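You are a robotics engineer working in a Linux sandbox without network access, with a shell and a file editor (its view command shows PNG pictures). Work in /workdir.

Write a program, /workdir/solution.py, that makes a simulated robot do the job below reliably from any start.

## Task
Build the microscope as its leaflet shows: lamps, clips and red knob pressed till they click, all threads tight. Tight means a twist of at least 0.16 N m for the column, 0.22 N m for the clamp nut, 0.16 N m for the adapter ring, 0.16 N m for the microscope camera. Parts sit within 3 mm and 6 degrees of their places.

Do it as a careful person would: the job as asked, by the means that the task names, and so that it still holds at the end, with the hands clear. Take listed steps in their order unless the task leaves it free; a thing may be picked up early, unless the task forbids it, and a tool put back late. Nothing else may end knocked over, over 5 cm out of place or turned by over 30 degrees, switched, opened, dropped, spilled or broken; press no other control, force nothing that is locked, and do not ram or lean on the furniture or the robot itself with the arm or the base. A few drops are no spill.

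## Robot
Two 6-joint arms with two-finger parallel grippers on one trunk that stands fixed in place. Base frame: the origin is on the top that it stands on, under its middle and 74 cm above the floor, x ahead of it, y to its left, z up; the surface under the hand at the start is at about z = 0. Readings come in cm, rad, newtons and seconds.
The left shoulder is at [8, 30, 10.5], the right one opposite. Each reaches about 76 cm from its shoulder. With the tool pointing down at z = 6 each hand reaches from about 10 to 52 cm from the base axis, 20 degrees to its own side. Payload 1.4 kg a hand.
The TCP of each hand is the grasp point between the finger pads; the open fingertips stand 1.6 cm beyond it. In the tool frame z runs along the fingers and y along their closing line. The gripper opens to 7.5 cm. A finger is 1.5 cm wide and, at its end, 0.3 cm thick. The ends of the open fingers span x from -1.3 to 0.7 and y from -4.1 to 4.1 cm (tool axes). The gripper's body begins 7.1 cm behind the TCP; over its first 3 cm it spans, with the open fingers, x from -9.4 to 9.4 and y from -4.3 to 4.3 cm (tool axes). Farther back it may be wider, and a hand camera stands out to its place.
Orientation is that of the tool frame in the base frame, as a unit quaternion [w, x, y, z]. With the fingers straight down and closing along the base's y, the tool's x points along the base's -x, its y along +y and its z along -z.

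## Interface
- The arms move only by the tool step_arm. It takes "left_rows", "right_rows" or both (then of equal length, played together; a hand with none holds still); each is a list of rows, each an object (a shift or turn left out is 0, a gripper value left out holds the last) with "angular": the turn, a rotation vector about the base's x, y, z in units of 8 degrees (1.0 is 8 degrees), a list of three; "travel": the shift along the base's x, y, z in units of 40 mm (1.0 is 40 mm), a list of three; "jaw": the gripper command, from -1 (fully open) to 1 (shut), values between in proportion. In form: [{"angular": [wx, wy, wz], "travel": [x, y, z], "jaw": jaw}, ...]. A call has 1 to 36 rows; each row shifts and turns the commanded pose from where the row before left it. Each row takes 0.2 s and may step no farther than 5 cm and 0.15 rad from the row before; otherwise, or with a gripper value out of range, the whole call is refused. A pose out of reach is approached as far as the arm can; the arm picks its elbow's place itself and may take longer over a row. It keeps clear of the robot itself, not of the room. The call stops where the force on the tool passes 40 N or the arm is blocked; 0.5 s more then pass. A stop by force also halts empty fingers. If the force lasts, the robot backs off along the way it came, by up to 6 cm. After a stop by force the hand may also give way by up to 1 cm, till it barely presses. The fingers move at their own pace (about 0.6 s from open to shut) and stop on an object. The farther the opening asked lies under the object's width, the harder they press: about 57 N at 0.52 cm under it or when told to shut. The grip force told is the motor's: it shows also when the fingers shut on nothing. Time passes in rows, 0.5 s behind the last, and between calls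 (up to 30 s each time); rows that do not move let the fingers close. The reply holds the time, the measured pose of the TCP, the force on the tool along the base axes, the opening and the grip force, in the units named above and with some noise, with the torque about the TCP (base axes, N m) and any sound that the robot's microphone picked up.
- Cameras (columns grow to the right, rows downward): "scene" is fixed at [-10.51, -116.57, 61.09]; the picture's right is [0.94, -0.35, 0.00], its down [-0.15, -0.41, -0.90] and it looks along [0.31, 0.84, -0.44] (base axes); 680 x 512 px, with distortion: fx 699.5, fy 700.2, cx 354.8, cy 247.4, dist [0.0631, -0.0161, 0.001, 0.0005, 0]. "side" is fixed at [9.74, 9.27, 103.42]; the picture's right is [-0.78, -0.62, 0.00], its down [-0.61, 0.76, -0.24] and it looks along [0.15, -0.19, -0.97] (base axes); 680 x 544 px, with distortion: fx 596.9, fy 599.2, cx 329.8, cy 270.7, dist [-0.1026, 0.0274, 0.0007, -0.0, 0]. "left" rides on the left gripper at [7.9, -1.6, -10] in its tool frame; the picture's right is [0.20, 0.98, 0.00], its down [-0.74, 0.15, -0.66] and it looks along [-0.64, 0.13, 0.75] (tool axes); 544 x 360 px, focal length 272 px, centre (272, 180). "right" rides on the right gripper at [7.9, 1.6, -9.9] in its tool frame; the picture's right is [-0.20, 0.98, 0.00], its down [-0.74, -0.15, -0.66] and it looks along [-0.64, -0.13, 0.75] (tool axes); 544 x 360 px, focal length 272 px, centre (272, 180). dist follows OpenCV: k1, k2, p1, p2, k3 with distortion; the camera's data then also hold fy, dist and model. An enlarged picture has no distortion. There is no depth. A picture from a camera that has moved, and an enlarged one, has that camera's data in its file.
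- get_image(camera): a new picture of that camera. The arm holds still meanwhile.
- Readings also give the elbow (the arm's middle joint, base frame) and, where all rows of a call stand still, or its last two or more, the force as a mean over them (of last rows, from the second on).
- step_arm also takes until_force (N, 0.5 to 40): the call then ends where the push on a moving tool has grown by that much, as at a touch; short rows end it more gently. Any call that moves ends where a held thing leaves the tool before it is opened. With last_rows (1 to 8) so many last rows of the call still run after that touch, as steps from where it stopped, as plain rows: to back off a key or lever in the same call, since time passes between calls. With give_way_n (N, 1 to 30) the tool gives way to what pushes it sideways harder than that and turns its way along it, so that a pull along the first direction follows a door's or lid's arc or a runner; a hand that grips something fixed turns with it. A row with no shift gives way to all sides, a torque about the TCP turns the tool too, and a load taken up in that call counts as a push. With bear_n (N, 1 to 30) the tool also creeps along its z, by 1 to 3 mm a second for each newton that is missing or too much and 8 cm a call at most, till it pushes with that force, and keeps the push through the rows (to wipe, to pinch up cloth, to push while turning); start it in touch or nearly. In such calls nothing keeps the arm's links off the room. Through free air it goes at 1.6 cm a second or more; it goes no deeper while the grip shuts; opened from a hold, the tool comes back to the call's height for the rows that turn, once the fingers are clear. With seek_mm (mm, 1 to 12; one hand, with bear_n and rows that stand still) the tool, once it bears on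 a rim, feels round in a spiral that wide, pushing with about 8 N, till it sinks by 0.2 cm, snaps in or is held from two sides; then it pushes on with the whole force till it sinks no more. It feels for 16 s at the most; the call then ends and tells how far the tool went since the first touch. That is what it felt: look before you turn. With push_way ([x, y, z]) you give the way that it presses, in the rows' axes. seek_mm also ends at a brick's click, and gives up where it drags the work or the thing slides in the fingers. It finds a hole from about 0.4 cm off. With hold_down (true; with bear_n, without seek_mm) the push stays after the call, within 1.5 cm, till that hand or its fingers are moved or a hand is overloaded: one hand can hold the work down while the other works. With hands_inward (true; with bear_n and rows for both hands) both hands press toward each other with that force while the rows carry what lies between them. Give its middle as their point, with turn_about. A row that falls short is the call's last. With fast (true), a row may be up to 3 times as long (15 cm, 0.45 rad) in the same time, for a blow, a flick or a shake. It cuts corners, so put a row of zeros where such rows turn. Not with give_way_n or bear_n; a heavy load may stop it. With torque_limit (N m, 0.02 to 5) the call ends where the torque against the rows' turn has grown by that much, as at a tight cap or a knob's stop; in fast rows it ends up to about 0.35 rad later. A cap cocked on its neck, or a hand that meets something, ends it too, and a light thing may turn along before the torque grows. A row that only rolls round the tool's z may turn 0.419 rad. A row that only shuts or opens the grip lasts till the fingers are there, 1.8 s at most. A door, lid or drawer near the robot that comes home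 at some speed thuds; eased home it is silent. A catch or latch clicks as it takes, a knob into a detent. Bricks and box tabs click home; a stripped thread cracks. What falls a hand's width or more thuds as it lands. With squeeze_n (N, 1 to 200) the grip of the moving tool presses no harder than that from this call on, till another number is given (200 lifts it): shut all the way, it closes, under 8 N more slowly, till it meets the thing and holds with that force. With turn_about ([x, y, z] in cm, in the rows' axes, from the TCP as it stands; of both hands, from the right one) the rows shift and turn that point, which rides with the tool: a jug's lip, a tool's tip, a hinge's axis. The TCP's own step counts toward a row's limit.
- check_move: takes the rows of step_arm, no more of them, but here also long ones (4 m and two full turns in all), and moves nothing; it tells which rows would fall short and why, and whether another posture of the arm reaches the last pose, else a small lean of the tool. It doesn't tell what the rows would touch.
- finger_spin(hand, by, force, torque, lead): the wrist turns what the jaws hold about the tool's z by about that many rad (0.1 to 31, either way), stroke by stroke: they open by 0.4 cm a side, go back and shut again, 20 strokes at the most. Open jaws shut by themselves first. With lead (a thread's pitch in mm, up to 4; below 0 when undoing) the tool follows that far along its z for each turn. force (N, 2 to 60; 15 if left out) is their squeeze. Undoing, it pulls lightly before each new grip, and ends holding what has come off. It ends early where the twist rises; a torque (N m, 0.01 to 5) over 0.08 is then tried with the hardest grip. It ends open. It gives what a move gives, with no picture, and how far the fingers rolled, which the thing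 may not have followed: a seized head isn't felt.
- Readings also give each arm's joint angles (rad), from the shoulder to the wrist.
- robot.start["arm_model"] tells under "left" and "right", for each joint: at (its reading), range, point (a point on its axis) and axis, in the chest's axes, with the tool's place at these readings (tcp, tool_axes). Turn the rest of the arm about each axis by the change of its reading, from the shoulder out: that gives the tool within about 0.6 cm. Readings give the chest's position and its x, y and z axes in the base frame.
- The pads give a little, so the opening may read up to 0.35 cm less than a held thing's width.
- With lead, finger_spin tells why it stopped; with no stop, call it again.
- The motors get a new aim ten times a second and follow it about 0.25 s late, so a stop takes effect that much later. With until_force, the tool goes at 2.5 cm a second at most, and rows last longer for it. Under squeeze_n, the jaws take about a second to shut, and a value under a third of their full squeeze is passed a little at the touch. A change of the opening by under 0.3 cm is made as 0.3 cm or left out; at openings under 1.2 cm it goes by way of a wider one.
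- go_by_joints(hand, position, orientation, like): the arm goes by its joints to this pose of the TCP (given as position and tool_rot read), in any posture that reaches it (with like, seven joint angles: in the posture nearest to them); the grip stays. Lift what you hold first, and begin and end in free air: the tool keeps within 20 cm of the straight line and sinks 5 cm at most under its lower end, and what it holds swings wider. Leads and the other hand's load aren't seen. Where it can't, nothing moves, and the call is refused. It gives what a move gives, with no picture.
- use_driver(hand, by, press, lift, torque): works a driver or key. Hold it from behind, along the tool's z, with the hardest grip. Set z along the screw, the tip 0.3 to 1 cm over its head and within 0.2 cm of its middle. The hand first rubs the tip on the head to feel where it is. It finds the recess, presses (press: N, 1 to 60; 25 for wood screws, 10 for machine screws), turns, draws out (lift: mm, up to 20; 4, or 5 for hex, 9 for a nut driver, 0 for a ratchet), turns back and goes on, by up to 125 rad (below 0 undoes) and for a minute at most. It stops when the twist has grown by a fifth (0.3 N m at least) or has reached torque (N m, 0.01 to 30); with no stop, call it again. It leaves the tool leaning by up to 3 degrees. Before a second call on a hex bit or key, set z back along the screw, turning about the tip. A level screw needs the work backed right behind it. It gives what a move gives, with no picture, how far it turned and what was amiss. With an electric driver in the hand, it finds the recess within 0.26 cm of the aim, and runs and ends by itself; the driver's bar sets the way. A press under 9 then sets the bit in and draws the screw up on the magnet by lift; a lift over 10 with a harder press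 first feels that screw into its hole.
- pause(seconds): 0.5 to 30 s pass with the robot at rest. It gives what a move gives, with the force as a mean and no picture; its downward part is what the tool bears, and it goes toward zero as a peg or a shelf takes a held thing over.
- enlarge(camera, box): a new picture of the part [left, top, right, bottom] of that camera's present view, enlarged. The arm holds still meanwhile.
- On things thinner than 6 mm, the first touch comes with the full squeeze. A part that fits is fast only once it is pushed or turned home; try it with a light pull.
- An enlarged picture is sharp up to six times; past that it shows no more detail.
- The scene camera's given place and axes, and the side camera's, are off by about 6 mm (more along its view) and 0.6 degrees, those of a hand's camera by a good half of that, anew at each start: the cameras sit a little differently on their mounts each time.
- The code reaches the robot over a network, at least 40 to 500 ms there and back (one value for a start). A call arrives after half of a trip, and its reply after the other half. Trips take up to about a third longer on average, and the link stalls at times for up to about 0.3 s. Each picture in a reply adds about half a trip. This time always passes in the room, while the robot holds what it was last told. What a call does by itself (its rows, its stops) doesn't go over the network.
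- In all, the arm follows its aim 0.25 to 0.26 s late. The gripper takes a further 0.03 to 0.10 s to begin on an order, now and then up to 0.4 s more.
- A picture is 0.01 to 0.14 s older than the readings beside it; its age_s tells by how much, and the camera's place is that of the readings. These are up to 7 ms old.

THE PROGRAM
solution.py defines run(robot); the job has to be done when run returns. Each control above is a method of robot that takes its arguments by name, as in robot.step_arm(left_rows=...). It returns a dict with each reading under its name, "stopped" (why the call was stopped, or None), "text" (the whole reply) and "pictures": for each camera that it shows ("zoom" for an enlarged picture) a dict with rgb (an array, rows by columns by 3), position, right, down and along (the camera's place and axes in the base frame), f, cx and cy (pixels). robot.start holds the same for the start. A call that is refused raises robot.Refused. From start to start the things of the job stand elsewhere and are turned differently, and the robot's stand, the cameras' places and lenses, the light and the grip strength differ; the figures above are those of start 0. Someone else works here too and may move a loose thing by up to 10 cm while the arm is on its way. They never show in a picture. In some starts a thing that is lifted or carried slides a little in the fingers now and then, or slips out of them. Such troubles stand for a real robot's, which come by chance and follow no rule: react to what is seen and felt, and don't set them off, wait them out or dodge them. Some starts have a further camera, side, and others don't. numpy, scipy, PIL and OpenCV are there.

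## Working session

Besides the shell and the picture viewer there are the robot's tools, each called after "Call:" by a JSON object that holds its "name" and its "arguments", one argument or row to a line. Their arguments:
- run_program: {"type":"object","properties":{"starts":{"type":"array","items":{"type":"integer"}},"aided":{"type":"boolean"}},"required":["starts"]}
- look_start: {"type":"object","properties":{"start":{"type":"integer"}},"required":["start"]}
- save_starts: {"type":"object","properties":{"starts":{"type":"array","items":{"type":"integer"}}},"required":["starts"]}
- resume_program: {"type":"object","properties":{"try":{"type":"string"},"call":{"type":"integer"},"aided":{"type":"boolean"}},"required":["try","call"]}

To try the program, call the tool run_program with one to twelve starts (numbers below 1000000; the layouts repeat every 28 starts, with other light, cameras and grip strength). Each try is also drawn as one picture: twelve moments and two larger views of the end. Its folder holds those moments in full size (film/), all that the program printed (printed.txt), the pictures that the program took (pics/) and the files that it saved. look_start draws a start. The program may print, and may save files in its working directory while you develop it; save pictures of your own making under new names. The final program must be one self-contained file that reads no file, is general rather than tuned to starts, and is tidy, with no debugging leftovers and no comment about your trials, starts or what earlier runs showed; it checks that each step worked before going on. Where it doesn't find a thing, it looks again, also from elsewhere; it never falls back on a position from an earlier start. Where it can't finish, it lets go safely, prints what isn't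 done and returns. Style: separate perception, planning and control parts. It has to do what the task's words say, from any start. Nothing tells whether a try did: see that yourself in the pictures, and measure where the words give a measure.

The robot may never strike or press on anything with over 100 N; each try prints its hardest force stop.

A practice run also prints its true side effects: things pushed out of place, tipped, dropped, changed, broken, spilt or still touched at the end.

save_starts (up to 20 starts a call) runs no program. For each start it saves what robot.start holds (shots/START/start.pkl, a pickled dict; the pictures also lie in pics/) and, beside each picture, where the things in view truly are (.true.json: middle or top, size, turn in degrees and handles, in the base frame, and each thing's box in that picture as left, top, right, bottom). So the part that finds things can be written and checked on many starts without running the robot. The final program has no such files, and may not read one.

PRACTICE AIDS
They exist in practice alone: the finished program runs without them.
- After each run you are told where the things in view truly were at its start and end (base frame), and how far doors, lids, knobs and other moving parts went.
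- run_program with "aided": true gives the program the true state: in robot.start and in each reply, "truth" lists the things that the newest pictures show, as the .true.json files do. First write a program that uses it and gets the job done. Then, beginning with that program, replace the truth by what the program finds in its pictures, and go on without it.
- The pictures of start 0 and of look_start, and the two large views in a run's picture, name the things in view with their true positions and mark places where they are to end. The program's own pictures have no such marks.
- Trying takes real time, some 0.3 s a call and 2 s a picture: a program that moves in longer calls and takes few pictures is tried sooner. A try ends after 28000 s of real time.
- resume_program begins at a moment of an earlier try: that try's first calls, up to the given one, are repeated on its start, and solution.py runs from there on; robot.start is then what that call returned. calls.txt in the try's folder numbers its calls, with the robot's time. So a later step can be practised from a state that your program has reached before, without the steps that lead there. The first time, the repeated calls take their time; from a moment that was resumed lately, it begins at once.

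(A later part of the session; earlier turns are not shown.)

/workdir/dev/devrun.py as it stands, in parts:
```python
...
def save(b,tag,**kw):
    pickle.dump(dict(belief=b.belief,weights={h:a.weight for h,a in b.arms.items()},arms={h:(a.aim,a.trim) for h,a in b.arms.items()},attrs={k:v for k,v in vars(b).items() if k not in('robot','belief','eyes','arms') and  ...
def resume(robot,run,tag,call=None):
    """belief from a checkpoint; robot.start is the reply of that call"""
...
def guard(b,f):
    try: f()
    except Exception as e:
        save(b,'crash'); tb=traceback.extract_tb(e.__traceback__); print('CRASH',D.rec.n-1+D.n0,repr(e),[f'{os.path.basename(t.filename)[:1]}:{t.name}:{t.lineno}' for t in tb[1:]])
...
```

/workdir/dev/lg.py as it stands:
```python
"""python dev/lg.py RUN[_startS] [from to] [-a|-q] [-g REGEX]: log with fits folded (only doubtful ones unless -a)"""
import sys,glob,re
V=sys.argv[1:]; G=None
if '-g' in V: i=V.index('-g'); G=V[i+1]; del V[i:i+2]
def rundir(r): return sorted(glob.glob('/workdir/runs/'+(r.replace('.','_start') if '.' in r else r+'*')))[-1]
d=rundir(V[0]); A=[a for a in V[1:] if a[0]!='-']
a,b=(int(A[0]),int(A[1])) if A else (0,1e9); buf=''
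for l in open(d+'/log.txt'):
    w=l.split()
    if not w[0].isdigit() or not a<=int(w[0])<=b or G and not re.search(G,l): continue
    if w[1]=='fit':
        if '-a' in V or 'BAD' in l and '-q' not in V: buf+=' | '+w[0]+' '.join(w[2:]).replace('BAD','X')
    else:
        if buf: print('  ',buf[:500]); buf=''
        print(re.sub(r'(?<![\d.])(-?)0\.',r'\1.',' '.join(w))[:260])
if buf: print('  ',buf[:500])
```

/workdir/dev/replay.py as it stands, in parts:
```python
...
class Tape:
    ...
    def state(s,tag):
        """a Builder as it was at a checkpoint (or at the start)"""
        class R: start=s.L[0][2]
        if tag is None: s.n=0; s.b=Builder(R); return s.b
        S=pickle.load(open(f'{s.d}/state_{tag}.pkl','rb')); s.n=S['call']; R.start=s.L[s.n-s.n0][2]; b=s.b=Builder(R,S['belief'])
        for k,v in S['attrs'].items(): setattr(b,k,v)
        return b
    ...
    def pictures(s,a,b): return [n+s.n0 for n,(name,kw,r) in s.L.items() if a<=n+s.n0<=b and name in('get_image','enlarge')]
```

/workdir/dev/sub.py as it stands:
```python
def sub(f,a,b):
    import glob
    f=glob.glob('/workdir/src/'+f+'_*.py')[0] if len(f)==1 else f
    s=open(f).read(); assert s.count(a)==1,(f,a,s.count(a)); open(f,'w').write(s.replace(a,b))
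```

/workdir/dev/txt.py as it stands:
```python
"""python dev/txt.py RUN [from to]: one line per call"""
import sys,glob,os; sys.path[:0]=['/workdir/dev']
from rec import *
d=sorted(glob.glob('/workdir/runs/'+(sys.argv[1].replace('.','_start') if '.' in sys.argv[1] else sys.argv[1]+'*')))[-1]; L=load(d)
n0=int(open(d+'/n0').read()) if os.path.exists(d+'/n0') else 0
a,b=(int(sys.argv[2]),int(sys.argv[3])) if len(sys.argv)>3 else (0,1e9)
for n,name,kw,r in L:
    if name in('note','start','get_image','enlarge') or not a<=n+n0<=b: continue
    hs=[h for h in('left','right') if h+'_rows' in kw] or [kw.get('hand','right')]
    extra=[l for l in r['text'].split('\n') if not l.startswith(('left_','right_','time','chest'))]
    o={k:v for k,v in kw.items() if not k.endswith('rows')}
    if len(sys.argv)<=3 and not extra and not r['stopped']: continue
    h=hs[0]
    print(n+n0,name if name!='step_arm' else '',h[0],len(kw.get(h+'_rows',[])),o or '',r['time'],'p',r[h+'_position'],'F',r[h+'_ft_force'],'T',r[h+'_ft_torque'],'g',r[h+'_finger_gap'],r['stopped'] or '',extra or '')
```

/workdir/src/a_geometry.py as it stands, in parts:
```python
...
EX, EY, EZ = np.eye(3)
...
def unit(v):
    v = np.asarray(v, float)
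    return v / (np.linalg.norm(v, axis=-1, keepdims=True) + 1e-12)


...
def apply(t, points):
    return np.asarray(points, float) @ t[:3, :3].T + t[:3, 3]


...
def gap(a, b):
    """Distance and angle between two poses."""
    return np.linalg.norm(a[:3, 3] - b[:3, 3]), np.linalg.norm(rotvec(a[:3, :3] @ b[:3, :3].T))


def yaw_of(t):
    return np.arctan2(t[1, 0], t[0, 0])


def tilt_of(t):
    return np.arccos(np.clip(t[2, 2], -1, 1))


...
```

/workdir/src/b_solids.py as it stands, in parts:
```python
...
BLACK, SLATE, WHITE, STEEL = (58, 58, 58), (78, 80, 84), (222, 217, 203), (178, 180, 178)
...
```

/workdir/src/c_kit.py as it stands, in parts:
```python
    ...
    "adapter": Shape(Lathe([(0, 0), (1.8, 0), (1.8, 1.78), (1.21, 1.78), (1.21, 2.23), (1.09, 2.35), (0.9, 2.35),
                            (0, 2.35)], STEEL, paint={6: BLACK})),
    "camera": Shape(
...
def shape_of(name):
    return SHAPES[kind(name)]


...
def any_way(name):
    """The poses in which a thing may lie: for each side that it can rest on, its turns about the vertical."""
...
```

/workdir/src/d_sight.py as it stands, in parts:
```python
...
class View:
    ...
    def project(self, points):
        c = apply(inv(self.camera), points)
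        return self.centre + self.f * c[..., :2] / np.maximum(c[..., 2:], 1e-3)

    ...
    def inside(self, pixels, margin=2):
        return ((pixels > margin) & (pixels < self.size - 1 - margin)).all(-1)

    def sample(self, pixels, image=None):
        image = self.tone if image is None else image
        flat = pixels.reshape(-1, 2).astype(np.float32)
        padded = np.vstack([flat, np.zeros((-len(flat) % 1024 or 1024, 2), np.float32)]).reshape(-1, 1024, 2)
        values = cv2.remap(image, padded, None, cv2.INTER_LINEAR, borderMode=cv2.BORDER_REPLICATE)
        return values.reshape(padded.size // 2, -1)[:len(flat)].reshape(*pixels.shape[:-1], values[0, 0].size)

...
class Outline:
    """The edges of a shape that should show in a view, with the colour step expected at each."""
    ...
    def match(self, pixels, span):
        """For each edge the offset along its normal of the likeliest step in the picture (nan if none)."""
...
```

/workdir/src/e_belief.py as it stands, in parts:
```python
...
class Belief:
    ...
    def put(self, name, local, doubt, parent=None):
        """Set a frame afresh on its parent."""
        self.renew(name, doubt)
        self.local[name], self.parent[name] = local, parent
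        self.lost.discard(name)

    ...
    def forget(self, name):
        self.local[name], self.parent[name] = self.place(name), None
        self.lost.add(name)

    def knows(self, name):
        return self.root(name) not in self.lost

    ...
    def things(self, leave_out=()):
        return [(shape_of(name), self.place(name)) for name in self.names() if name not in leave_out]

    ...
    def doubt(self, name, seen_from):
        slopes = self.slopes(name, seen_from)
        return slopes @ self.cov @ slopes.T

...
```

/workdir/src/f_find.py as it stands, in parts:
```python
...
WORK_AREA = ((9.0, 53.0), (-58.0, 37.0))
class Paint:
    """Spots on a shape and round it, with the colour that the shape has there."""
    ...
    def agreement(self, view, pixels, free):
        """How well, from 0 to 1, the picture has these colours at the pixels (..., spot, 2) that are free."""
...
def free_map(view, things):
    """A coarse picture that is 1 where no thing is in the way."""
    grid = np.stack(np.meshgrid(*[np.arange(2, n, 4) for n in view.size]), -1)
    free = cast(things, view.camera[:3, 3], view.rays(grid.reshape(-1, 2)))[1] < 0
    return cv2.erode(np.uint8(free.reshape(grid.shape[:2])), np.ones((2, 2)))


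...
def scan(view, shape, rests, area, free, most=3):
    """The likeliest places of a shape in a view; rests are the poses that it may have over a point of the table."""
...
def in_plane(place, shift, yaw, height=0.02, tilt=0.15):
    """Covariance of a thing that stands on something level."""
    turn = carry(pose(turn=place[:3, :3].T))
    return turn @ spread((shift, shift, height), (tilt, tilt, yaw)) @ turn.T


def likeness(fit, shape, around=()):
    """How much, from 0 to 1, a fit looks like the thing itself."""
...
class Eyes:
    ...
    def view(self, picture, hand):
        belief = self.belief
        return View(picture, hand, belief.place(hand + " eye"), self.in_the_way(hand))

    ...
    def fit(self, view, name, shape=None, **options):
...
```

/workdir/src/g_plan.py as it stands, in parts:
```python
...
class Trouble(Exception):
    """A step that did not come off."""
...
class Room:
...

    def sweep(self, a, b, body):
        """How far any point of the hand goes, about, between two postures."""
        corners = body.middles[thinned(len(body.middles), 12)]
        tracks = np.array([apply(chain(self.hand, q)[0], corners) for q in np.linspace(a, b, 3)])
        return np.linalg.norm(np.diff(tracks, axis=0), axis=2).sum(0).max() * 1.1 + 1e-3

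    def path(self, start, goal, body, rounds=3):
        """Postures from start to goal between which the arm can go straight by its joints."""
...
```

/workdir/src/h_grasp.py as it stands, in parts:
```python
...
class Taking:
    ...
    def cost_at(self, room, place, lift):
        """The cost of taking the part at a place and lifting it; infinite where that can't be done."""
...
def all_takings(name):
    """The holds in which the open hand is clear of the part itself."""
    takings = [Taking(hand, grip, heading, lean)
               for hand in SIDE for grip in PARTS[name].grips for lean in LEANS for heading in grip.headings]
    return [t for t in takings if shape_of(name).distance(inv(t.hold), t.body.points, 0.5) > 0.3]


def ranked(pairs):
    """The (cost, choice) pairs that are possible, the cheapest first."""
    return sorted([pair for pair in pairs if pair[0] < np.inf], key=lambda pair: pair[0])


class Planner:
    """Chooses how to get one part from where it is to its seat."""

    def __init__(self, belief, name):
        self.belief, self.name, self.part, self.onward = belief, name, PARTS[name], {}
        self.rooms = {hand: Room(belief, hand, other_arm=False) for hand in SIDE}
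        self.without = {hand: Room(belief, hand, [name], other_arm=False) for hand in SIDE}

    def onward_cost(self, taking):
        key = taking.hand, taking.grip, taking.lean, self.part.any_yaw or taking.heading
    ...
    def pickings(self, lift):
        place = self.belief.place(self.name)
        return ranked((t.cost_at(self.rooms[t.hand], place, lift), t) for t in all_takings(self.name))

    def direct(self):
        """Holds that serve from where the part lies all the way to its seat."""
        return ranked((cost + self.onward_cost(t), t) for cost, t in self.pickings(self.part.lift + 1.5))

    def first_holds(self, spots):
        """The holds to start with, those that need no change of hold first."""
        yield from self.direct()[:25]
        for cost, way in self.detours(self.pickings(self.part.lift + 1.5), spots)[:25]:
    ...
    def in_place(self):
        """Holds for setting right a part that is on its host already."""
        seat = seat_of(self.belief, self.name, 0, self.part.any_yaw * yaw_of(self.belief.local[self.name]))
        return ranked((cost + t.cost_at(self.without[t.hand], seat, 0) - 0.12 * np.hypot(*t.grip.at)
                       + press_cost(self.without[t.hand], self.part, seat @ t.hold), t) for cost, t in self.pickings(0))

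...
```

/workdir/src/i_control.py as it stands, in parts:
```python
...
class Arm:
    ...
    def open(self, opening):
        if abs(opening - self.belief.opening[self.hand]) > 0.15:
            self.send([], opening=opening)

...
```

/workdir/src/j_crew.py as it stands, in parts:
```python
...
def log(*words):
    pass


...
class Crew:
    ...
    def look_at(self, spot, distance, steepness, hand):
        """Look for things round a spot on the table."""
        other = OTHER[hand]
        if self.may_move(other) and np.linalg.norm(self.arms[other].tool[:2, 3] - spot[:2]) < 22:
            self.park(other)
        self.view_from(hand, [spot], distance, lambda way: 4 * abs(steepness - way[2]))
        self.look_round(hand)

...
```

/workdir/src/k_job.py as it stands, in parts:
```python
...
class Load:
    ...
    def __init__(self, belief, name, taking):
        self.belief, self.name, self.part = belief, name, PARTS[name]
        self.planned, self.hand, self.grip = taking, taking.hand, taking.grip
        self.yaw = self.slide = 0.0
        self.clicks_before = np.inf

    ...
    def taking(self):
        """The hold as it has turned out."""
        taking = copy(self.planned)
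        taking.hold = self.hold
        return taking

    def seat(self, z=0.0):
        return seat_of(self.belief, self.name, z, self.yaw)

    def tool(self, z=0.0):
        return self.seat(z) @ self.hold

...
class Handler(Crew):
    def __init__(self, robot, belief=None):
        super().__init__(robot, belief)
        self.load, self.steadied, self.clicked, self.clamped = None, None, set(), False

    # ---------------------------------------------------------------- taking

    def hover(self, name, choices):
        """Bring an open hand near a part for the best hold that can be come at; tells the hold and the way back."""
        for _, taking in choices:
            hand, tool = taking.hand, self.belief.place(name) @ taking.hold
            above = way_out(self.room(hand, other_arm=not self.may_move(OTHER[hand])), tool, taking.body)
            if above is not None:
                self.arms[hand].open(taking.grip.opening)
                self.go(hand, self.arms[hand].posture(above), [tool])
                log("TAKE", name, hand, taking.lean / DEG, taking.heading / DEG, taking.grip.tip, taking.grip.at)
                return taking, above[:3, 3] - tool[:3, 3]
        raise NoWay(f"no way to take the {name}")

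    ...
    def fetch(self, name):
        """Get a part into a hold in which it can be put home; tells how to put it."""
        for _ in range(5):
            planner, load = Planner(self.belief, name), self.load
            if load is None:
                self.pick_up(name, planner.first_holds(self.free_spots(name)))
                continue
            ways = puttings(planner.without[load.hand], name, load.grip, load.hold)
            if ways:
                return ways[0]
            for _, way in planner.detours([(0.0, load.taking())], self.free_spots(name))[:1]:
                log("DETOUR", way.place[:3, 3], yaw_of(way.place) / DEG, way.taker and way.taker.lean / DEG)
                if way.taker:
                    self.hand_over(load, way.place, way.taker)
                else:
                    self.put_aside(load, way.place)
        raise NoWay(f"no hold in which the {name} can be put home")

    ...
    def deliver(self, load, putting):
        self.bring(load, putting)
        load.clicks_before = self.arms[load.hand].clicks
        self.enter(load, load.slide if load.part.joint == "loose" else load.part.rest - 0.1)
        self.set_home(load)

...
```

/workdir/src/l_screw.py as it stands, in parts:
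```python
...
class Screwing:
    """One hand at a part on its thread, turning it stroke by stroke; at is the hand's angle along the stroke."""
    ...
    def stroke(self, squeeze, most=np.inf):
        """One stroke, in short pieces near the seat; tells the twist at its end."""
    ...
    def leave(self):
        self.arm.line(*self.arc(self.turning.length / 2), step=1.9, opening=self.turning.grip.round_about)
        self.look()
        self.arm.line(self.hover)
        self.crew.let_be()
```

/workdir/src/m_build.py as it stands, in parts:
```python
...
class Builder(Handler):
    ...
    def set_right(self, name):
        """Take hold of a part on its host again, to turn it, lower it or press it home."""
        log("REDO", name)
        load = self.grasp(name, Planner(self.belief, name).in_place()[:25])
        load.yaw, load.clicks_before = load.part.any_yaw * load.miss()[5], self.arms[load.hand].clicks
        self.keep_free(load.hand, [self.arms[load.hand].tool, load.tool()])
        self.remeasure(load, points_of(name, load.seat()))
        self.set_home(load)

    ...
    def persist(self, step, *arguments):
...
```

```bash
cd /workdir && cat > t23.py <<'E'
import sys; sys.path.insert(0,'dev')
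from replay import *
import f_find
T=Tape('036'); b=T.state('lens'); B=b.belief
print('adapter',B.place('adapter')[:3,3],np.sqrt(np.diag(B.doubt('adapter',None)))[:3]); print('camera',B.place('camera')[:3,3],yaw_of(B.place('camera'))/DEG,np.sqrt(np.diag(B.doubt('camera',None))))
B.forget('adapter')
ims=[]
for n in T.pictures(1000,1049):
    v=T.view(n)
    if n not in (1013,1016,1018,1021,1029,1040): continue
    sh=shape_of('adapter'); others=B.things(); free=free_map(v,v.hidden_by+others)
    for rests in any_way('adapter'):
      for place in scan(v,sh,rests,WORK_AREA,free):
        B.put('adapter',place,in_plane(place,0.1*sh.reach+0.2,4)); fit=Fit(v,sh,place,B.doubt('adapter',v.hand+' eye'),others); B.forget('adapter')
        if fit.count<20: continue
        p=Paint(v,sh,fit.place,[*others,*v.hidden_by],45); px=v.project(apply(fit.place,p.points))
        print(n,fit.place[:3,3],'tilt %.0f'%(tilt_of(fit.place)/DEG),fit.count,'share %.2f like %.2f agree %.2f'%(fit.share,likeness(fit,sh,others),p.agreement(v,px,v.inside(px))),[ (np.round(np.exp(np.median(v.sample(px)[p.group==g],axis=0))-25),np.round(np.exp(p.tone[p.group==g][0])-25)) for g in range(p.group.max()+1)])
        if np.linalg.norm(fit.place[:2,3]-(19,31.7))<1 and tilt_of(fit.place)<.2:
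            o=Outline(v,sh,fit.place,others,300); q=v.project(apply(fit.place,o.points)); c=q.mean(0).astype(int); x0,y0=max(c[0]-45,0),max(c[1]-45,0)
            im=cv2.resize(v.rgb[y0:y0+90,x0:x0+90],None,fx=5,fy=5,interpolation=cv2.INTER_CUBIC).copy(); ok=np.abs(o.match(q,2*fit.tolerance))<fit.tolerance
            for a,k in zip(q,ok): cv2.circle(im,tuple(((a-(x0,y0)+.5)*5).astype(int)),1,(0,255,0) if k else (255,0,255),-1)
            ims.append(cv2.resize(im,(450,450)))
from PIL import Image; Image.fromarray(np.hstack(ims[:3])).save('v/a.png')
E
python t23.py
```

```text
adapter [19.12 31.78 -0.  ] [0.04 0.04 0.02]
camera [16.55 22.15  0.02] -58.85573578780848 [0.03 0.03 0.02 0.   0.   0.01]
1013 [19.89 33.1  -0.04] tilt 0 114 share 0.52 like 0.28 agree 0.30 [(array([79., 80., 73.], dtype=float32), array([110., 112., 110.], dtype=float32)), (array([26., 33., 33.], dtype=float32), array([58., 58., 58.], dtype=float32)), (array([ 90.,  97., 113.], dtype=float32), array([110., 112., 110.], dtype=float32))]
1013 [23.94 32.9  -0.08] tilt 0 115 share 0.32 like 0.19 agree 0.37 [(array([ 93., 116., 100.], dtype=float32), array([110., 112., 110.], dtype=float32)), (array([60., 69., 76.], dtype=float32), array([58., 58., 58.], dtype=float32)), (array([ 94., 112.,  99.], dtype=float32), array([110., 112., 110.], dtype=float32))]
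1013 [19.23 33.47  1.79] tilt 90 72 share 0.33 like 0.24 agree 0.53 [(array([88., 92., 92.], dtype=float32), array([110., 112., 110.], dtype=float32)), (array([129., 123., 113.], dtype=float32), array([110., 112., 110.], dtype=float32))]
1013 [19.11 29.51  1.8 ] tilt 90 57 share 0.41 like 0.21 agree 0.33 [(array([72., 73., 71.], dtype=float32), array([178., 180., 178.], dtype=float32)), (array([ 92.,  94., 110.], dtype=float32), array([131., 133., 131.], dtype=float32))]
1013 [19.42 33.01  1.83] tilt 90 63 share 0.26 like 0.18 agree 0.48 [(array([77., 86., 86.], dtype=float32), array([178., 180., 178.], dtype=float32)), (array([96., 93., 92.], dtype=float32), array([110., 112., 110.], dtype=float32))]
1013 [22.84 35.47  2.41] tilt 180 86 share 0.45 like 0.31 agree 0.48 [(array([ 91.,  92., 100.], dtype=float32), array([110., 112., 110.], dtype=float32)), (array([61., 66., 76.], dtype=float32), array([110., 112., 110.], dtype=float32))]
1013 [24.69 31.22  2.43] tilt 180 96 share 0.46 like 0.32 agree 0.47 [(array([ 96., 125., 107.], dtype=float32), array([178., 180., 178.], dtype=float32)), (array([75., 99., 96.], dtype=float32), array([110., 112., 110.], dtype=float32))]
1013 [22.03 29.14  2.29] tilt 180 61 share 0.43 like 0.17 agree 0.35 [(array([ 92., 117.,  97.], dtype=float32), array([178., 180., 178.], dtype=float32)), (array([ 73.,  99., 114.], dtype=float32), array([178., 180., 178.], dtype=float32))]
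1016 [19.05 31.61 -0.02] tilt 0 105 share 0.93 like 0.59 agree 0.40 [(array([135., 138., 136.], dtype=float32), array([178., 180., 178.], dtype=float32)), (array([11., 11., 12.], dtype=float32), array([58., 58., 58.], dtype=float32)), (array([ 98., 102.,  92.], dtype=float32), array([178., 180., 178.], dtype=float32))]
1016 [18.05 31.64  1.8 ] tilt 90 110 share 0.44 like 0.30 agree 0.48 [(array([109., 110., 106.], dtype=float32), array([110., 112., 110.], dtype=float32)), (array([89., 95., 91.], dtype=float32), array([166., 168., 166.], dtype=float32))]
1016 [18.15 30.25  1.8 ] tilt 90 91 share 0.41 like 0.27 agree 0.46 [(array([125., 125., 121.], dtype=float32), array([172., 174., 172.], dtype=float32)), (array([92., 93., 85.], dtype=float32), array([161., 163., 161.], dtype=float32))]
1016 [16.32 33.41  1.79] tilt 90 54 share 0.26 like 0.17 agree 0.48 [(array([111., 111., 103.], dtype=float32), array([178., 180., 178.], dtype=float32)), (array([134., 132., 123.], dtype=float32), array([165., 167., 165.], dtype=float32))]
1016 [18.81 31.37  2.35] tilt 180 69 share 0.54 like 0.36 agree 0.44 [(array([102., 103.,  98.], dtype=float32), array([178., 180., 178.], dtype=float32)), (array([ 85., 102.,  87.], dtype=float32), array([178., 180., 178.], dtype=float32))]
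1016 [18.81 31.54  2.34] tilt 180 75 share 0.49 like 0.34 agree 0.48 [(array([100., 102.,  98.], dtype=float32), array([178., 180., 178.], dtype=float32)), (array([ 88., 100.,  88.], dtype=float32), array([178., 180., 178.], dtype=float32))]
1016 [30.45 37.02  2.37] tilt 180 44 share 0.32 like 0.20 agree 0.41 [(array([196., 177., 151.], dtype=float32), array([110., 112., 110.], dtype=float32)), (array([139., 133., 137.], dtype=float32), array([178., 180., 178.], dtype=float32))]
1018 [19.06 31.6  -0.  ] tilt 0 114 share 0.89 like 0.49 agree 0.30 [(array([90., 93., 94.], dtype=float32), array([178., 180., 178.], dtype=float32)), (array([5., 5., 6.], dtype=float32), array([58., 58., 58.], dtype=float32)), (array([89., 90., 85.], dtype=float32), array([178., 180., 178.], dtype=float32))]
1018 [16.97 34.4   1.8 ] tilt 90 83 share 0.40 like 0.33 agree 0.67 [(array([101., 101.,  95.], dtype=float32), array([161., 163., 161.], dtype=float32)), (array([75., 79., 94.], dtype=float32), array([158., 160., 158.], dtype=float32))]
1018 [21.14 31.64  1.79] tilt 90 145 share 0.26 like 0.15 agree 0.33 [(array([92., 97., 90.], dtype=float32), array([145., 147., 145.], dtype=float32)), (array([6., 6., 6.], dtype=float32), array([36., 36., 36.], dtype=float32)), (array([78., 85., 86.], dtype=float32), array([168., 170., 168.], dtype=float32))]
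1018 [18.4  30.61  1.8 ] tilt 90 109 share 0.47 like 0.31 agree 0.43 [(array([92., 93., 89.], dtype=float32), array([110., 112., 110.], dtype=float32)), (array([90., 89., 85.], dtype=float32), array([155., 157., 155.], dtype=float32))]
1018 [18.98 31.41  2.34] tilt 180 83 share 0.59 like 0.41 agree 0.49 [(array([87., 90., 89.], dtype=float32), array([178., 180., 178.], dtype=float32)), (array([76., 86., 75.], dtype=float32), array([178., 180., 178.], dtype=float32))]
1021 [18.95 31.64 -0.01] tilt 0 129 share 0.87 like 0.50 agree 0.33 [(array([81., 83., 82.], dtype=float32), array([178., 180., 178.], dtype=float32)), (array([17., 17., 17.], dtype=float32), array([58., 58., 58.], dtype=float32)), (array([83., 92., 78.], dtype=float32), array([178., 180., 178.], dtype=float32))]
1021 [21.47 30.08  1.8 ] tilt 90 109 share 0.25 like 0.18 agree 0.52 [(array([ 93., 117., 101.], dtype=float32), array([110., 112., 110.], dtype=float32)), (array([ 91., 114., 108.], dtype=float32), array([110., 112., 110.], dtype=float32))]
1021 [18.42 33.68  1.79] tilt 90 101 share 0.25 like 0.15 agree 0.35 [(array([119., 120., 111.], dtype=float32), array([167., 168., 167.], dtype=float32)), (array([78., 81., 78.], dtype=float32), array([36., 36., 36.], dtype=float32)), (array([110., 110., 115.], dtype=float32), array([167., 168., 167.], dtype=float32))]
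1021 [20.59 32.38  1.79] tilt 90 81 share 0.39 like 0.27 agree 0.47 [(array([90., 95., 87.], dtype=float32), array([98., 99., 98.], dtype=float32)), (array([106., 115., 118.], dtype=float32), array([161., 163., 161.], dtype=float32))]
1021 [19.06 31.28  2.33] tilt 180 87 share 0.60 like 0.38 agree 0.40 [(array([73., 76., 72.], dtype=float32), array([178., 180., 178.], dtype=float32)), (array([98., 98., 90.], dtype=float32), array([178., 180., 178.], dtype=float32))]
1021 [12.17 33.62  2.35] tilt 180 63 share 0.16 like 0.13 agree 0.63 [(array([138., 137., 126.], dtype=float32), array([178., 180., 178.], dtype=float32)), (array([110., 108., 100.], dtype=float32), array([178., 180., 178.], dtype=float32))]
1021 [33.32 36.7   2.34] tilt 180 95 share 0.26 like 0.17 agree 0.42 [(array([193., 173., 148.], dtype=float32), array([178., 180., 178.], dtype=float32)), (array([111., 113., 136.], dtype=float32), array([178., 180., 178.], dtype=float32))]
1029 [19.05 31.61 -0.  ] tilt 0 112 share 0.92 like 0.51 agree 0.31 [(array([90., 94., 93.], dtype=float32), array([178., 180., 178.], dtype=float32)), (array([ 8.,  8., 10.], dtype=float32), array([58., 58., 58.], dtype=float32)), (array([93., 95., 86.], dtype=float32), array([178., 180., 178.], dtype=float32))]
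1029 [19.05 31.61  0.  ] tilt 0 112 share 0.93 like 0.51 agree 0.30 [(array([90., 92., 92.], dtype=float32), array([158., 160., 158.], dtype=float32)), (array([ 8.,  8., 10.], dtype=float32), array([58., 58., 58.], dtype=float32)), (array([93., 95., 86.], dtype=float32), array([178., 180., 178.], dtype=float32))]
1029 [12.61 35.42  1.8 ] tilt 90 66 share 0.26 like 0.19 agree 0.50 [(array([137., 137., 126.], dtype=float32), array([165., 167., 165.], dtype=float32)), (array([128., 127., 117.], dtype=float32), array([110., 112., 110.], dtype=float32))]
1029 [17.52 27.95  1.8 ] tilt 90 115 share 0.42 like 0.32 agree 0.58 [(array([130., 127., 118.], dtype=float32), array([178., 180., 178.], dtype=float32)), (array([103., 108.,  95.], dtype=float32), array([167., 169., 167.], dtype=float32))]
1029 [20.74 31.53  1.79] tilt 90 110 share 0.39 like 0.24 agree 0.38 [(array([89., 93., 91.], dtype=float32), array([176., 178., 176.], dtype=float32)), (array([88., 97., 99.], dtype=float32), array([165., 166., 165.], dtype=float32))]
1029 [18.08 27.34  2.35] tilt 180 79 share 0.33 like 0.27 agree 0.66 [(array([133., 130., 121.], dtype=float32), array([178., 180., 178.], dtype=float32)), (array([ 99., 104.,  93.], dtype=float32), array([178., 180., 178.], dtype=float32))]
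1029 [18.09 34.75  2.35] tilt 180 78 share 0.31 like 0.26 agree 0.70 [(array([136., 135., 124.], dtype=float32), array([178., 180., 178.], dtype=float32)), (array([ 86.,  89., 100.], dtype=float32), array([178., 180., 178.], dtype=float32))]
1029 [11.79 36.69  2.35] tilt 180 45 share 0.13 like 0.09 agree 0.60 [(array([139., 138., 127.], dtype=float32), array([110., 112., 110.], dtype=float32)), (array([132., 132., 121.], dtype=float32), array([178., 180., 178.], dtype=float32))]
1040 [18.68 31.6  -0.  ] tilt 0 123 share 0.85 like 0.53 agree 0.39 [(array([75., 87., 77.], dtype=float32), array([178., 180., 178.], dtype=float32)), (array([26., 26., 26.], dtype=float32), array([58., 58., 58.], dtype=float32)), (array([144., 142., 131.], dtype=float32), array([110., 112., 110.], dtype=float32))]
1040 [19.58 31.84  1.8 ] tilt 90 95 share 0.30 like 0.21 agree 0.51 [(array([139., 138., 126.], dtype=float32), array([178., 180., 178.], dtype=float32)), (array([163., 161., 150.], dtype=float32), array([115., 116., 115.], dtype=float32))]
1040 [14.38 32.43  1.8 ] tilt 90 83 share 0.19 like 0.14 agree 0.57 [(array([174., 172., 160.], dtype=float32), array([178., 180., 178.], dtype=float32)), (array([112., 110., 104.], dtype=float32), array([110., 112., 110.], dtype=float32))]
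1040 [22.63 34.2   1.8 ] tilt 90 105 share 0.20 like 0.13 agree 0.44 [(array([104., 122., 120.], dtype=float32), array([161., 163., 161.], dtype=float32)), (array([ 91., 122., 143.], dtype=float32), array([149., 151., 149.], dtype=float32))]
1040 [19.35 31.47  2.35] tilt 180 89 share 0.61 like 0.35 agree 0.34 [(array([69., 81., 72.], dtype=float32), array([178., 180., 178.], dtype=float32)), (array([137., 136., 125.], dtype=float32), array([178., 180., 178.], dtype=float32))]
1040 [19.31 31.47  2.34] tilt 180 87 share 0.60 like 0.35 agree 0.34 [(array([71., 80., 69.], dtype=float32), array([178., 180., 178.], dtype=float32)), (array([137., 136., 125.], dtype=float32), array([178., 180., 178.], dtype=float32))]
1040 [25.19 37.37  2.35] tilt 180 84 share 0.26 like 0.18 agree 0.45 [(array([146., 133., 116.], dtype=float32), array([110., 112., 110.], dtype=float32)), (array([119., 113., 116.], dtype=float32), array([178., 180., 178.], dtype=float32))]
```

View /workdir/v/a.png

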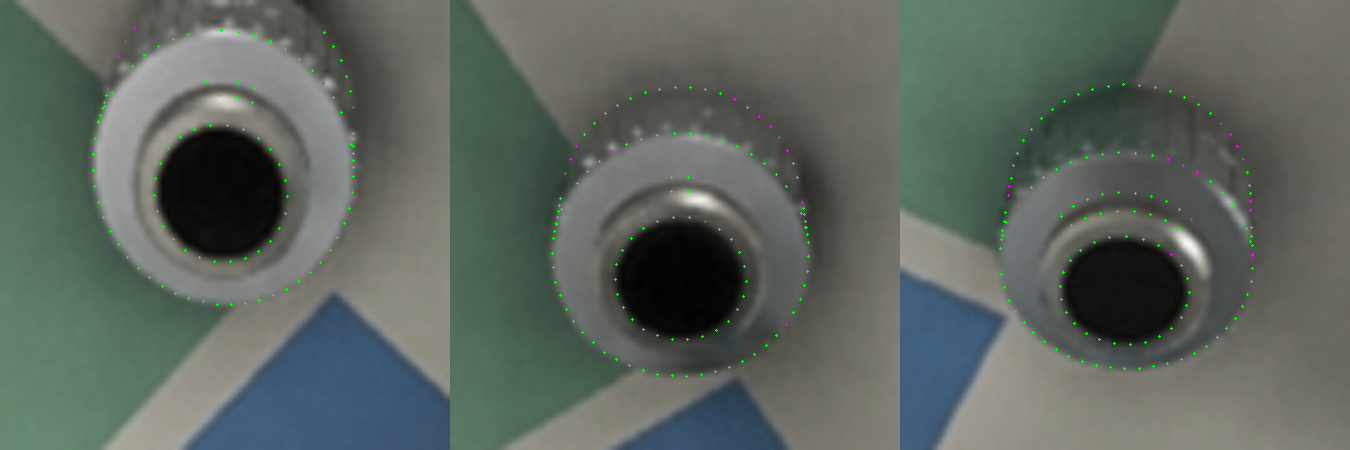

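```bash
cd /workdir && cat src/b_solids.py | sed -n 1,228p | grep -n -i "steel\|BLACK\|shade\|colour" ; cat t17.py; ls runs | tail -40 | tr '\n' ' '
```

```text
8:BLACK, SLATE, WHITE, STEEL = (58, 58, 58), (78, 80, 84), (222, 217, 203), (178, 180, 178)
22:    def __init__(self, profile, colour, at=(0, 0, 0), turn=None, paint=None):
27:        self.colour = np.array([(paint or {}).get(i, colour) for i in range(len(p) - 1)], float)
33:        """Length along each ray to the surface, and the normal and colour there."""
49:        return t, np.c_[outward * self.normal[face, :1], self.normal[face, 1]], self.colour[face]
94:    def __init__(self, corners, colour):
100:        self.colour = np.array(colour, float)
114:                np.tile(self.colour, (len(rays), 1)))
139:def box(x, y, z, colour):
140:    return Hull([(a, b, c) for a in x for b in y for c in z], colour)
143:def slab(x, y, z, corner, colour, bevel=0.0):
148:                 for a, sa in zip(x, (-1, 1)) for b, sb in zip(y, (-1, 1)) for t in arc for c, r in levels], colour)
151:def rod(radius, z, colour, at=(0, 0), bevel=0.0):
153:    return Lathe([(0, z[0]), (radius, z[0]), *top, (0, z[1])], colour, (*at, 0))
156:def tube(bore, radius, z, colour, at=(0, 0), bevel=0.0):
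158:    return Lathe([(bore, z[0]), (radius, z[0]), (radius, z[1]), *top, (bore, z[0])], colour, (*at, 0))
161:def wire(a, b, radius, colour):
163:    return Lathe([(0, 0), (radius, 0), (radius, length), (0, length)], colour, a, frame[:3, :3])
203:    """Follow unit rays into (shape, place) pairs: length, index of the thing hit (or -1), lit colour."""
204:    length, which, colour = np.full(len(rays), np.inf), np.full(len(rays), -1), np.zeros((len(rays), 3))
221:                length[some], which[some], colour[some] = t[nearer], index, paint[nearer] * light[:, None]
222:    return length, which, colour
import sys; sys.path.insert(0,'dev')
from replay import *
for run in sys.argv[1:]:
    T=Tape(run); b=T.state(None); B=b.belief; t0=time.time(); end=pickle.load(open(T.d+'/state_survey.pkl','rb'))['call']; s=''
    for n in T.pictures(0,end):
        v=T.view(n); b.eyes.picture=lambda h:v; b.look_round(v.hand); s+=f' {len(B.names())}'
    print(run,s,[n for n in ON_TABLE if not B.knows(n)],'%.0fs'%(time.time()-t0))
003_start2 004_start2 006_start2 007_start1 007_start27 007_start6 008_start6 009_start6 010_start0 010_start19 010_start26 011_start0 012_start0 013_start0 014_start0 015_start0 016_start0 017_start0 018_start0 019_start0 020_start0 021_start0 022_start0 023_start0 024_start0 025_start0 026_start0 027_start0 028_start0 029_start1 029_start2 029_start3 029_start4 030_start1 031_start1 032_start1 033_start1 034_start1 035_start1 036_start1 
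```

```bash
cd /workdir && sed -n 1,14p src/b_solids.py && python - <<'E'
import sys; sys.path.insert(0,'dev')
from sub import sub
sub('b','BLACK, SLATE, WHITE, STEEL = (58, 58, 58), (78, 80, 84), (222, 217, 203), (178, 180, 178)',
 'BLACK, SLATE, WHITE, STEEL = (58, 58, 58), (78, 80, 84), (222, 217, 203), (178, 180, 178)\nSOOT, PEWTER = (16, 16, 16), (122, 124, 122)')
sub('c','(0, 2.35)], STEEL, paint={6: BLACK})),','(0, 2.35)], PEWTER, paint={6: SOOT})),')
sub('g','''    def sweep(self, a, b, body):''','''    def hides(self, eye, spot):
        """Whether something stands between an eye and the surroundings of a spot."""
        return self.trees[0][0].query(np.linspace(eye, spot + 3 * unit(eye - spot), 12), distance_upper_bound=1)[0].min() < 0.9

    def sweep(self, a, b, body):''')
sub('h','''    def __init__(self, belief, name):
        self.belief, self.name, self.part, self.onward = belief, name, PARTS[name], {}
''','''    def __init__(self, belief, name, shunned=()):
        self.belief, self.name, self.part, self.onward, self.shunned = belief, name, PARTS[name], {}, shunned
''')
sub('h','''        place = self.belief.place(self.name)
        return ranked((t.cost_at(self.rooms[t.hand], place, lift), t) for t in all_takings(self.name))
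''','''        place = self.belief.place(self.name)
        found = ranked((t.cost_at(self.rooms[t.hand], place, lift), t) for t in all_takings(self.name))
        return ranked((cost + self.drawback(t, place @ t.hold), t) for cost, t in found)

    def drawback(self, taking, tool):
        """The cost of taking a part unseen, or much as in an attempt that did not come off."""
        eye = apply(tool, CAMERA_MOUNT[taking.hand][:3, 3] - 2 * EZ)
        return (2.0 * self.without[taking.hand].hides(eye, tool[:3, 3])
                + sum(2.5 * max(0, 1 - gap(tool, old)[1] / 0.8) for hand, old in self.shunned if hand == taking.hand))
''')
sub('h','''    """Chooses how to get one part from where it is to its seat."""''','''    """Chooses how to get one part from where it is to its seat; shunned are (hand, tool pose) pairs that have failed."""''')
sub('k','''        self.load, self.steadied, self.clicked, self.clamped = None, None, set(), False
''','''        self.load, self.steadied, self.clicked, self.clamped = None, None, set(), False
        self.tried = {name: [] for name in PARTS}

    def planner(self, name):
        return Planner(self.belief, name, self.tried[name])
''')
sub('k','''            if above is not None:
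                self.arms[hand].open(taking.grip.opening)
''','''            if above is not None:
                self.tried[name].append((hand, tool))
                self.arms[hand].open(taking.grip.opening)
''')
sub('k','planner, load = Planner(self.belief, name), self.load','planner, load = self.planner(name), self.load')
sub('m','Planner(self.belief, name).in_place()[:25]','self.planner(name).in_place()[:25]')
E
grep -n "tried" src/k_job.py src/m_build.py | head -30
```

```text
from a_geometry import *

# =====================================================================================
# Solids: what parts and hands are made of.  Each can be hit by rays, tells its
# distance from points, and lists the edges that an eye at some place would see.
# =====================================================================================

BLACK, SLATE, WHITE, STEEL = (58, 58, 58), (78, 80, 84), (222, 217, 203), (178, 180, 178)
RED, BLUE, BRASS, WOOD = (205, 70, 55), (50, 120, 200), (200, 160, 50), (178, 152, 122)


class Solid:
    def moved(self, place):
        twin = copy(self)
src/k_job.py:46:        self.tried = {name: [] for name in PARTS}
src/k_job.py:49:        return Planner(self.belief, name, self.tried[name])
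src/k_job.py:59:                self.tried[name].append((hand, tool))
src/k_job.py:161:    def remeasure(self, load, points, hands=None, tried=None):
src/k_job.py:172:                self.watch(hand, name, points, tried)
src/k_job.py:223:        tried = []
src/k_job.py:229:            self.remeasure(load, points_of(load.name, load.seat(gate)), tried=tried)
src/k_job.py:318:        belief, tried = self.belief, []
src/k_job.py:326:                self.watch(hands[0], name, points, tried, 0.55)
src/m_build.py:26:        belief, tried = self.belief, []
```

```bash
cd /workdir && sed -i 's/self\.tried/self.holds_used/g' src/k_job.py && python - <<'E'
import sys; sys.path.insert(0,'dev')
from sub import sub
sub('j','''    def look_at(self, spot, distance, steepness, hand):''','''    def look_at(self, spot, distance, steepness, hand, sure=0.6):''')
sub('j','''        self.look_round(hand)

    def look_round(self, hand):''','''        self.look_round(hand, sure)

    def look_round(self, hand, sure=0.6):''')
sub('j','0.47 if name == "tray" else 0.6)','0.47 if name == "tray" else sure)')
sub('j','''        spots = [np.array([x, y, 0]) for y in (24, 8, -8, -24, -40) for x in (22, 38)]
        for steepness in (0.8, 0.95, 0.65):
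            for spot in spots:
                if self.belief.knows(name):
                    return
                spot = self.eyes.hints.pop(name, (0, spot))[1]
                log("looking for", name, spot)
                self.look_at(spot, 22 + shape_of(name).reach, steepness, "left" if spot[1] > -5 else "right")
        if not self.belief.knows(name):
            raise Trouble(f"the {name} is not to be found")
''','''        spots = [np.array([x, y, 0]) for y in (24, 8, -8, -24, -40) for x in (22, 38)]
        followed, steepness = [], cycle((0.8, 0.95, 0.65))
        for sure in (0.6, 0.53, 0.47):
            left = list(spots)
            while left and not self.belief.knows(name):
                spot = self.eyes.hints.pop(name, (0, None))[1]
                if spot is None or sum(np.linalg.norm(spot - old) < 3 for old in followed) >= 2:
                    spot = left.pop(0)
                followed.append(spot)
                log("looking for", name, spot)
                self.look_at(spot, 22 + shape_of(name).reach, next(steepness), "left" if spot[1] > -5 else "right", sure)
            followed = []
        if not self.belief.knows(name):
            raise Trouble(f"the {name} is not to be found")
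''')
E
sed -n 1,20p src/a_geometry.py; python t23.py | grep "tilt 0" | cut -c1-100
```

```text
import re
from copy import copy
from functools import lru_cache

import cv2
import numpy as np
from scipy.spatial import ConvexHull, cKDTree
from scipy.spatial.transform import Rotation

# =====================================================================================
# Geometry.  Lengths in cm, angles in rad; a pose is a 4 x 4 matrix.
# =====================================================================================

EX, EY, EZ = np.eye(3)
DEG = np.pi / 180


def unit(v):
    v = np.asarray(v, float)
    return v / (np.linalg.norm(v, axis=-1, keepdims=True) + 1e-12)
1013 [26.78 32.44  0.02] tilt 0 112 share 0.28 like 0.15 agree 0.29 [(array([102., 130., 109.], dtyp
1013 [20.06 36.64  0.04] tilt 0 103 share 0.18 like 0.11 agree 0.37 [(array([72., 91., 91.], dtype=f
1016 [19.05 31.61 -0.02] tilt 0 105 share 0.89 like 0.68 agree 0.57 [(array([137., 139., 138.], dtyp
1018 [19.06 31.6  -0.  ] tilt 0 115 share 0.89 like 0.65 agree 0.53 [(array([105., 107., 106.], dtyp
1021 [18.95 31.63 -0.01] tilt 0 129 share 0.84 like 0.62 agree 0.56 [(array([46., 58., 49.], dtype=f
1029 [19.05 31.61  0.  ] tilt 0 112 share 0.91 like 0.68 agree 0.56 [(array([94., 97., 95.], dtype=f
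1040 [18.67 31.6  -0.  ] tilt 0 123 share 0.86 like 0.70 agree 0.67 [(array([64., 73., 63.], dtype=f
```

```bash
cd /workdir && sed -i 's/^from functools import lru_cache$/from functools import lru_cache\nfrom itertools import cycle/' src/a_geometry.py && python t17.py 029.1 029.2 029.3 029.4 && cat > solution.py <<'E'
import sys; sys.path.insert(0,'/workdir/dev')
from devrun import *
def run(robot):
    robot,b,B,S=resume(robot,'036','lens')
    def on(k):
        p=b.fetch(k); b.deliver(b.load,p)
    def main():
        b.persist(on,'adapter'); save(b,'adapter on')
        s=Screwing(b,'adapter')
        for i in range(16):
            if s.stroke(28)>.24: break
        s.leave(); save(b,'adapter')
    guard(b,main)
E
```

```text
029.1  1 5 8 10 11 11 12 21 [] 24s
029.2  2 7 8 9 10 10 21 21 [] 20s
029.3  2 5 7 9 19 19 20 20 21 [] 22s
029.4  1 5 6 9 10 10 20 20 20 ['adapter'] 27s
```

Call:
{"name": "resume_program", "arguments": {
  "try": "036_start1",
  "call": 999
}}

```text
start 1: the program ran to its end; ended at 1585 s after 17 calls; force stops 0; side effects: none; picture: runs/037_start1/film.png
truly, at the start (base frame, cm): microscope base middle [32.2, -7.7, 2.0], turned -97.0 degrees; stage plate middle [32.0, -42.8, 1.8], turned -90.0 degrees; collar middle [24.8, 19.3, 0.6], turned -99.0 degrees; lamp bracket middle [27.2, 6.9, 1.0], turned -92.0 degrees; ring light middle [40.3, -25.1, 1.1], turned -68.0 degrees; spacer tube middle [30.3, 14.9, 2.3], turned -68.0 degrees; focus arm middle [26.5, -22.3, 2.0], turned -91.0 degrees; screen bracket middle [44.2, 16.5, 0.9], turned -97.0 degrees; brass washer middle [33.6, -34.6, 1.7], turned -90.0 degrees; zoom lens middle [31.7, 22.1, 4.8], turned -113.0 degrees; small monitor middle [47.4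, -43.8, 4.4], turned -90.0 degrees; stage clip middle [40.4, -43.3, 1.9], turned -90.0 degrees; spot lamp middle [39.9, -33.6, 4.4], turned -90.0 degrees; stage clip middle [40.4, -47.8, 1.9], turned -90.0 degrees; spot lamp middle [39.9, -38.3, 4.4], turned -90.0 degrees; dimmer knob middle [38.0, 11.9, 0.9], turned -81.0 degrees
truly, at the end (base frame, cm): microscope base middle [32.2, -7.7, 2.0], turned -97.0 degrees; stage plate middle [29.7, -7.3, 2.3], turned 36.0 degrees; collar middle [39.6, -8.5, 8.2], turned -161.0 degrees; lamp bracket middle [33.8, -7.8, 9.8], turned -97.0 degrees; ring light middle [29.6, -7.4, 10.2], turned -80.0 degrees; spacer tube middle [39.6, -8.5, 13.0], turned -140.0 degrees; focus arm middle [34.2, -7.9, 17.3], turned -96.0 degrees; screen bracket middle [38.9, -15.4, 20.2], turned -96.0 degrees; brass washer middle [39.6, -8.5, 21.0], turned -70.0 degrees; zoom lens middle [29.7, -7.4, 17.0], turned -136.0 degrees; small monitor middle [47.4, -43.8, 4.4], turned -90.0 degrees; stage clip middle [32.4, -5.5, 3.1], turned -96.0 degrees; spot lamp middle [35.8, -2.3, 5.6], turned -96.0 degrees; stage clip middle [31.9, -9.8, 3.1], turned -96.0 degrees; spot lamp middle [34.5, -13.8, 5.6], turned -97.0 degrees; dimmer knob middle [23.1, -12.5, 3.2], turned 158.0 degrees
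CRASH 1016 Trouble("the right hand was stopped: the arm can't take that pose from this posture") ['s:main:8', 'm:persist:131', 'm:recover:119', 'j:withdraw:88', 'i:line:129']
```

```bash
cd /workdir && python dev/lg.py 037 -a | cut -c1-260; python dev/txt.py 037 1008 1016 | cut -c1-400
```

```text
1004 TROUBLE the right arm was stopped on its way: the arm would meet the other arm
1009 TAKE adapter right 42.00 48.00 .25 (0, 0)
    | 1010r camera 300 0.40/2.1 X | 1010r adapter 127 0.48/3.2 X | 1011r adapter 300 0.64/4.4
1012 TROUBLE the right hand was stopped: the arm would meet the other arm
1016 SAVED crash wall 19 cpu 5
1008  l 5  1572.4 p [25.42, 35.47, 21.33] F [0.8, 0.5, 1.8] T [0.0, 0.06, -0.06] g 4.88  ["left joints allow a turn about the tool's z of: [0.349, -0.698]"]
1009  r 26  1578.7 p [18.72, 29.38, 5.74] F [0.0, -1.4, -0.9] T [0.03, 0.0, -0.02] g 4.91  ["right joints allow a turn about the tool's z of: [1.396, 0.0]"]
1012  r 4  1580.4 p [18.71, 29.38, 5.74] F [-1.1, -1.2, -0.1] T [0.03, 0.0, -0.01] g 4.91  ['right hand out of reach, approached as far as the arm can: row 1 (row 1: the arm would meet the other arm; short by 0.5 cm and 0.07 rad)', "right joints allow a turn about the tool's z of: [1.396, 0.0]"]
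1013  l 1  1581.2 p [25.33, 35.7, 21.35] F [0.5, 0.5, 0.7] T [0.01, 0.03, -0.02] g 4.88  ["left joints allow a turn about the tool's z of: [0.524, 0.0]"]
1014  l 3  1582.5 p [25.3, 35.92, 23.8] F [0.1, -1.1, -1.6] T [0.03, -0.01, 0.0] g 4.88  ["left joints allow a turn about the tool's z of: [1.222, -0.175]"]
1015  r 2  1583.6 p [19.66, 29.14, 5.51] F [-1.8, -6.4, -0.9] T [0.01, -0.05, -0.09] g 4.91  ["right joints allow a turn about the tool's z of: [2.269, -0.175]"]
1016  r 4  1584.7 p [19.92, 28.42, 6.0] F [-0.2, -2.4, 0.5] T [0.1, -0.09, -0.07] g 4.91  ["right hand out of reach, approached as far as the arm can: row 2 (row 2: the arm can't take that pose from this posture; short by 0.5 cm and 0.052 rad)", "right joints allow a turn about the tool's z of: [0.0, -0.175]"]
```

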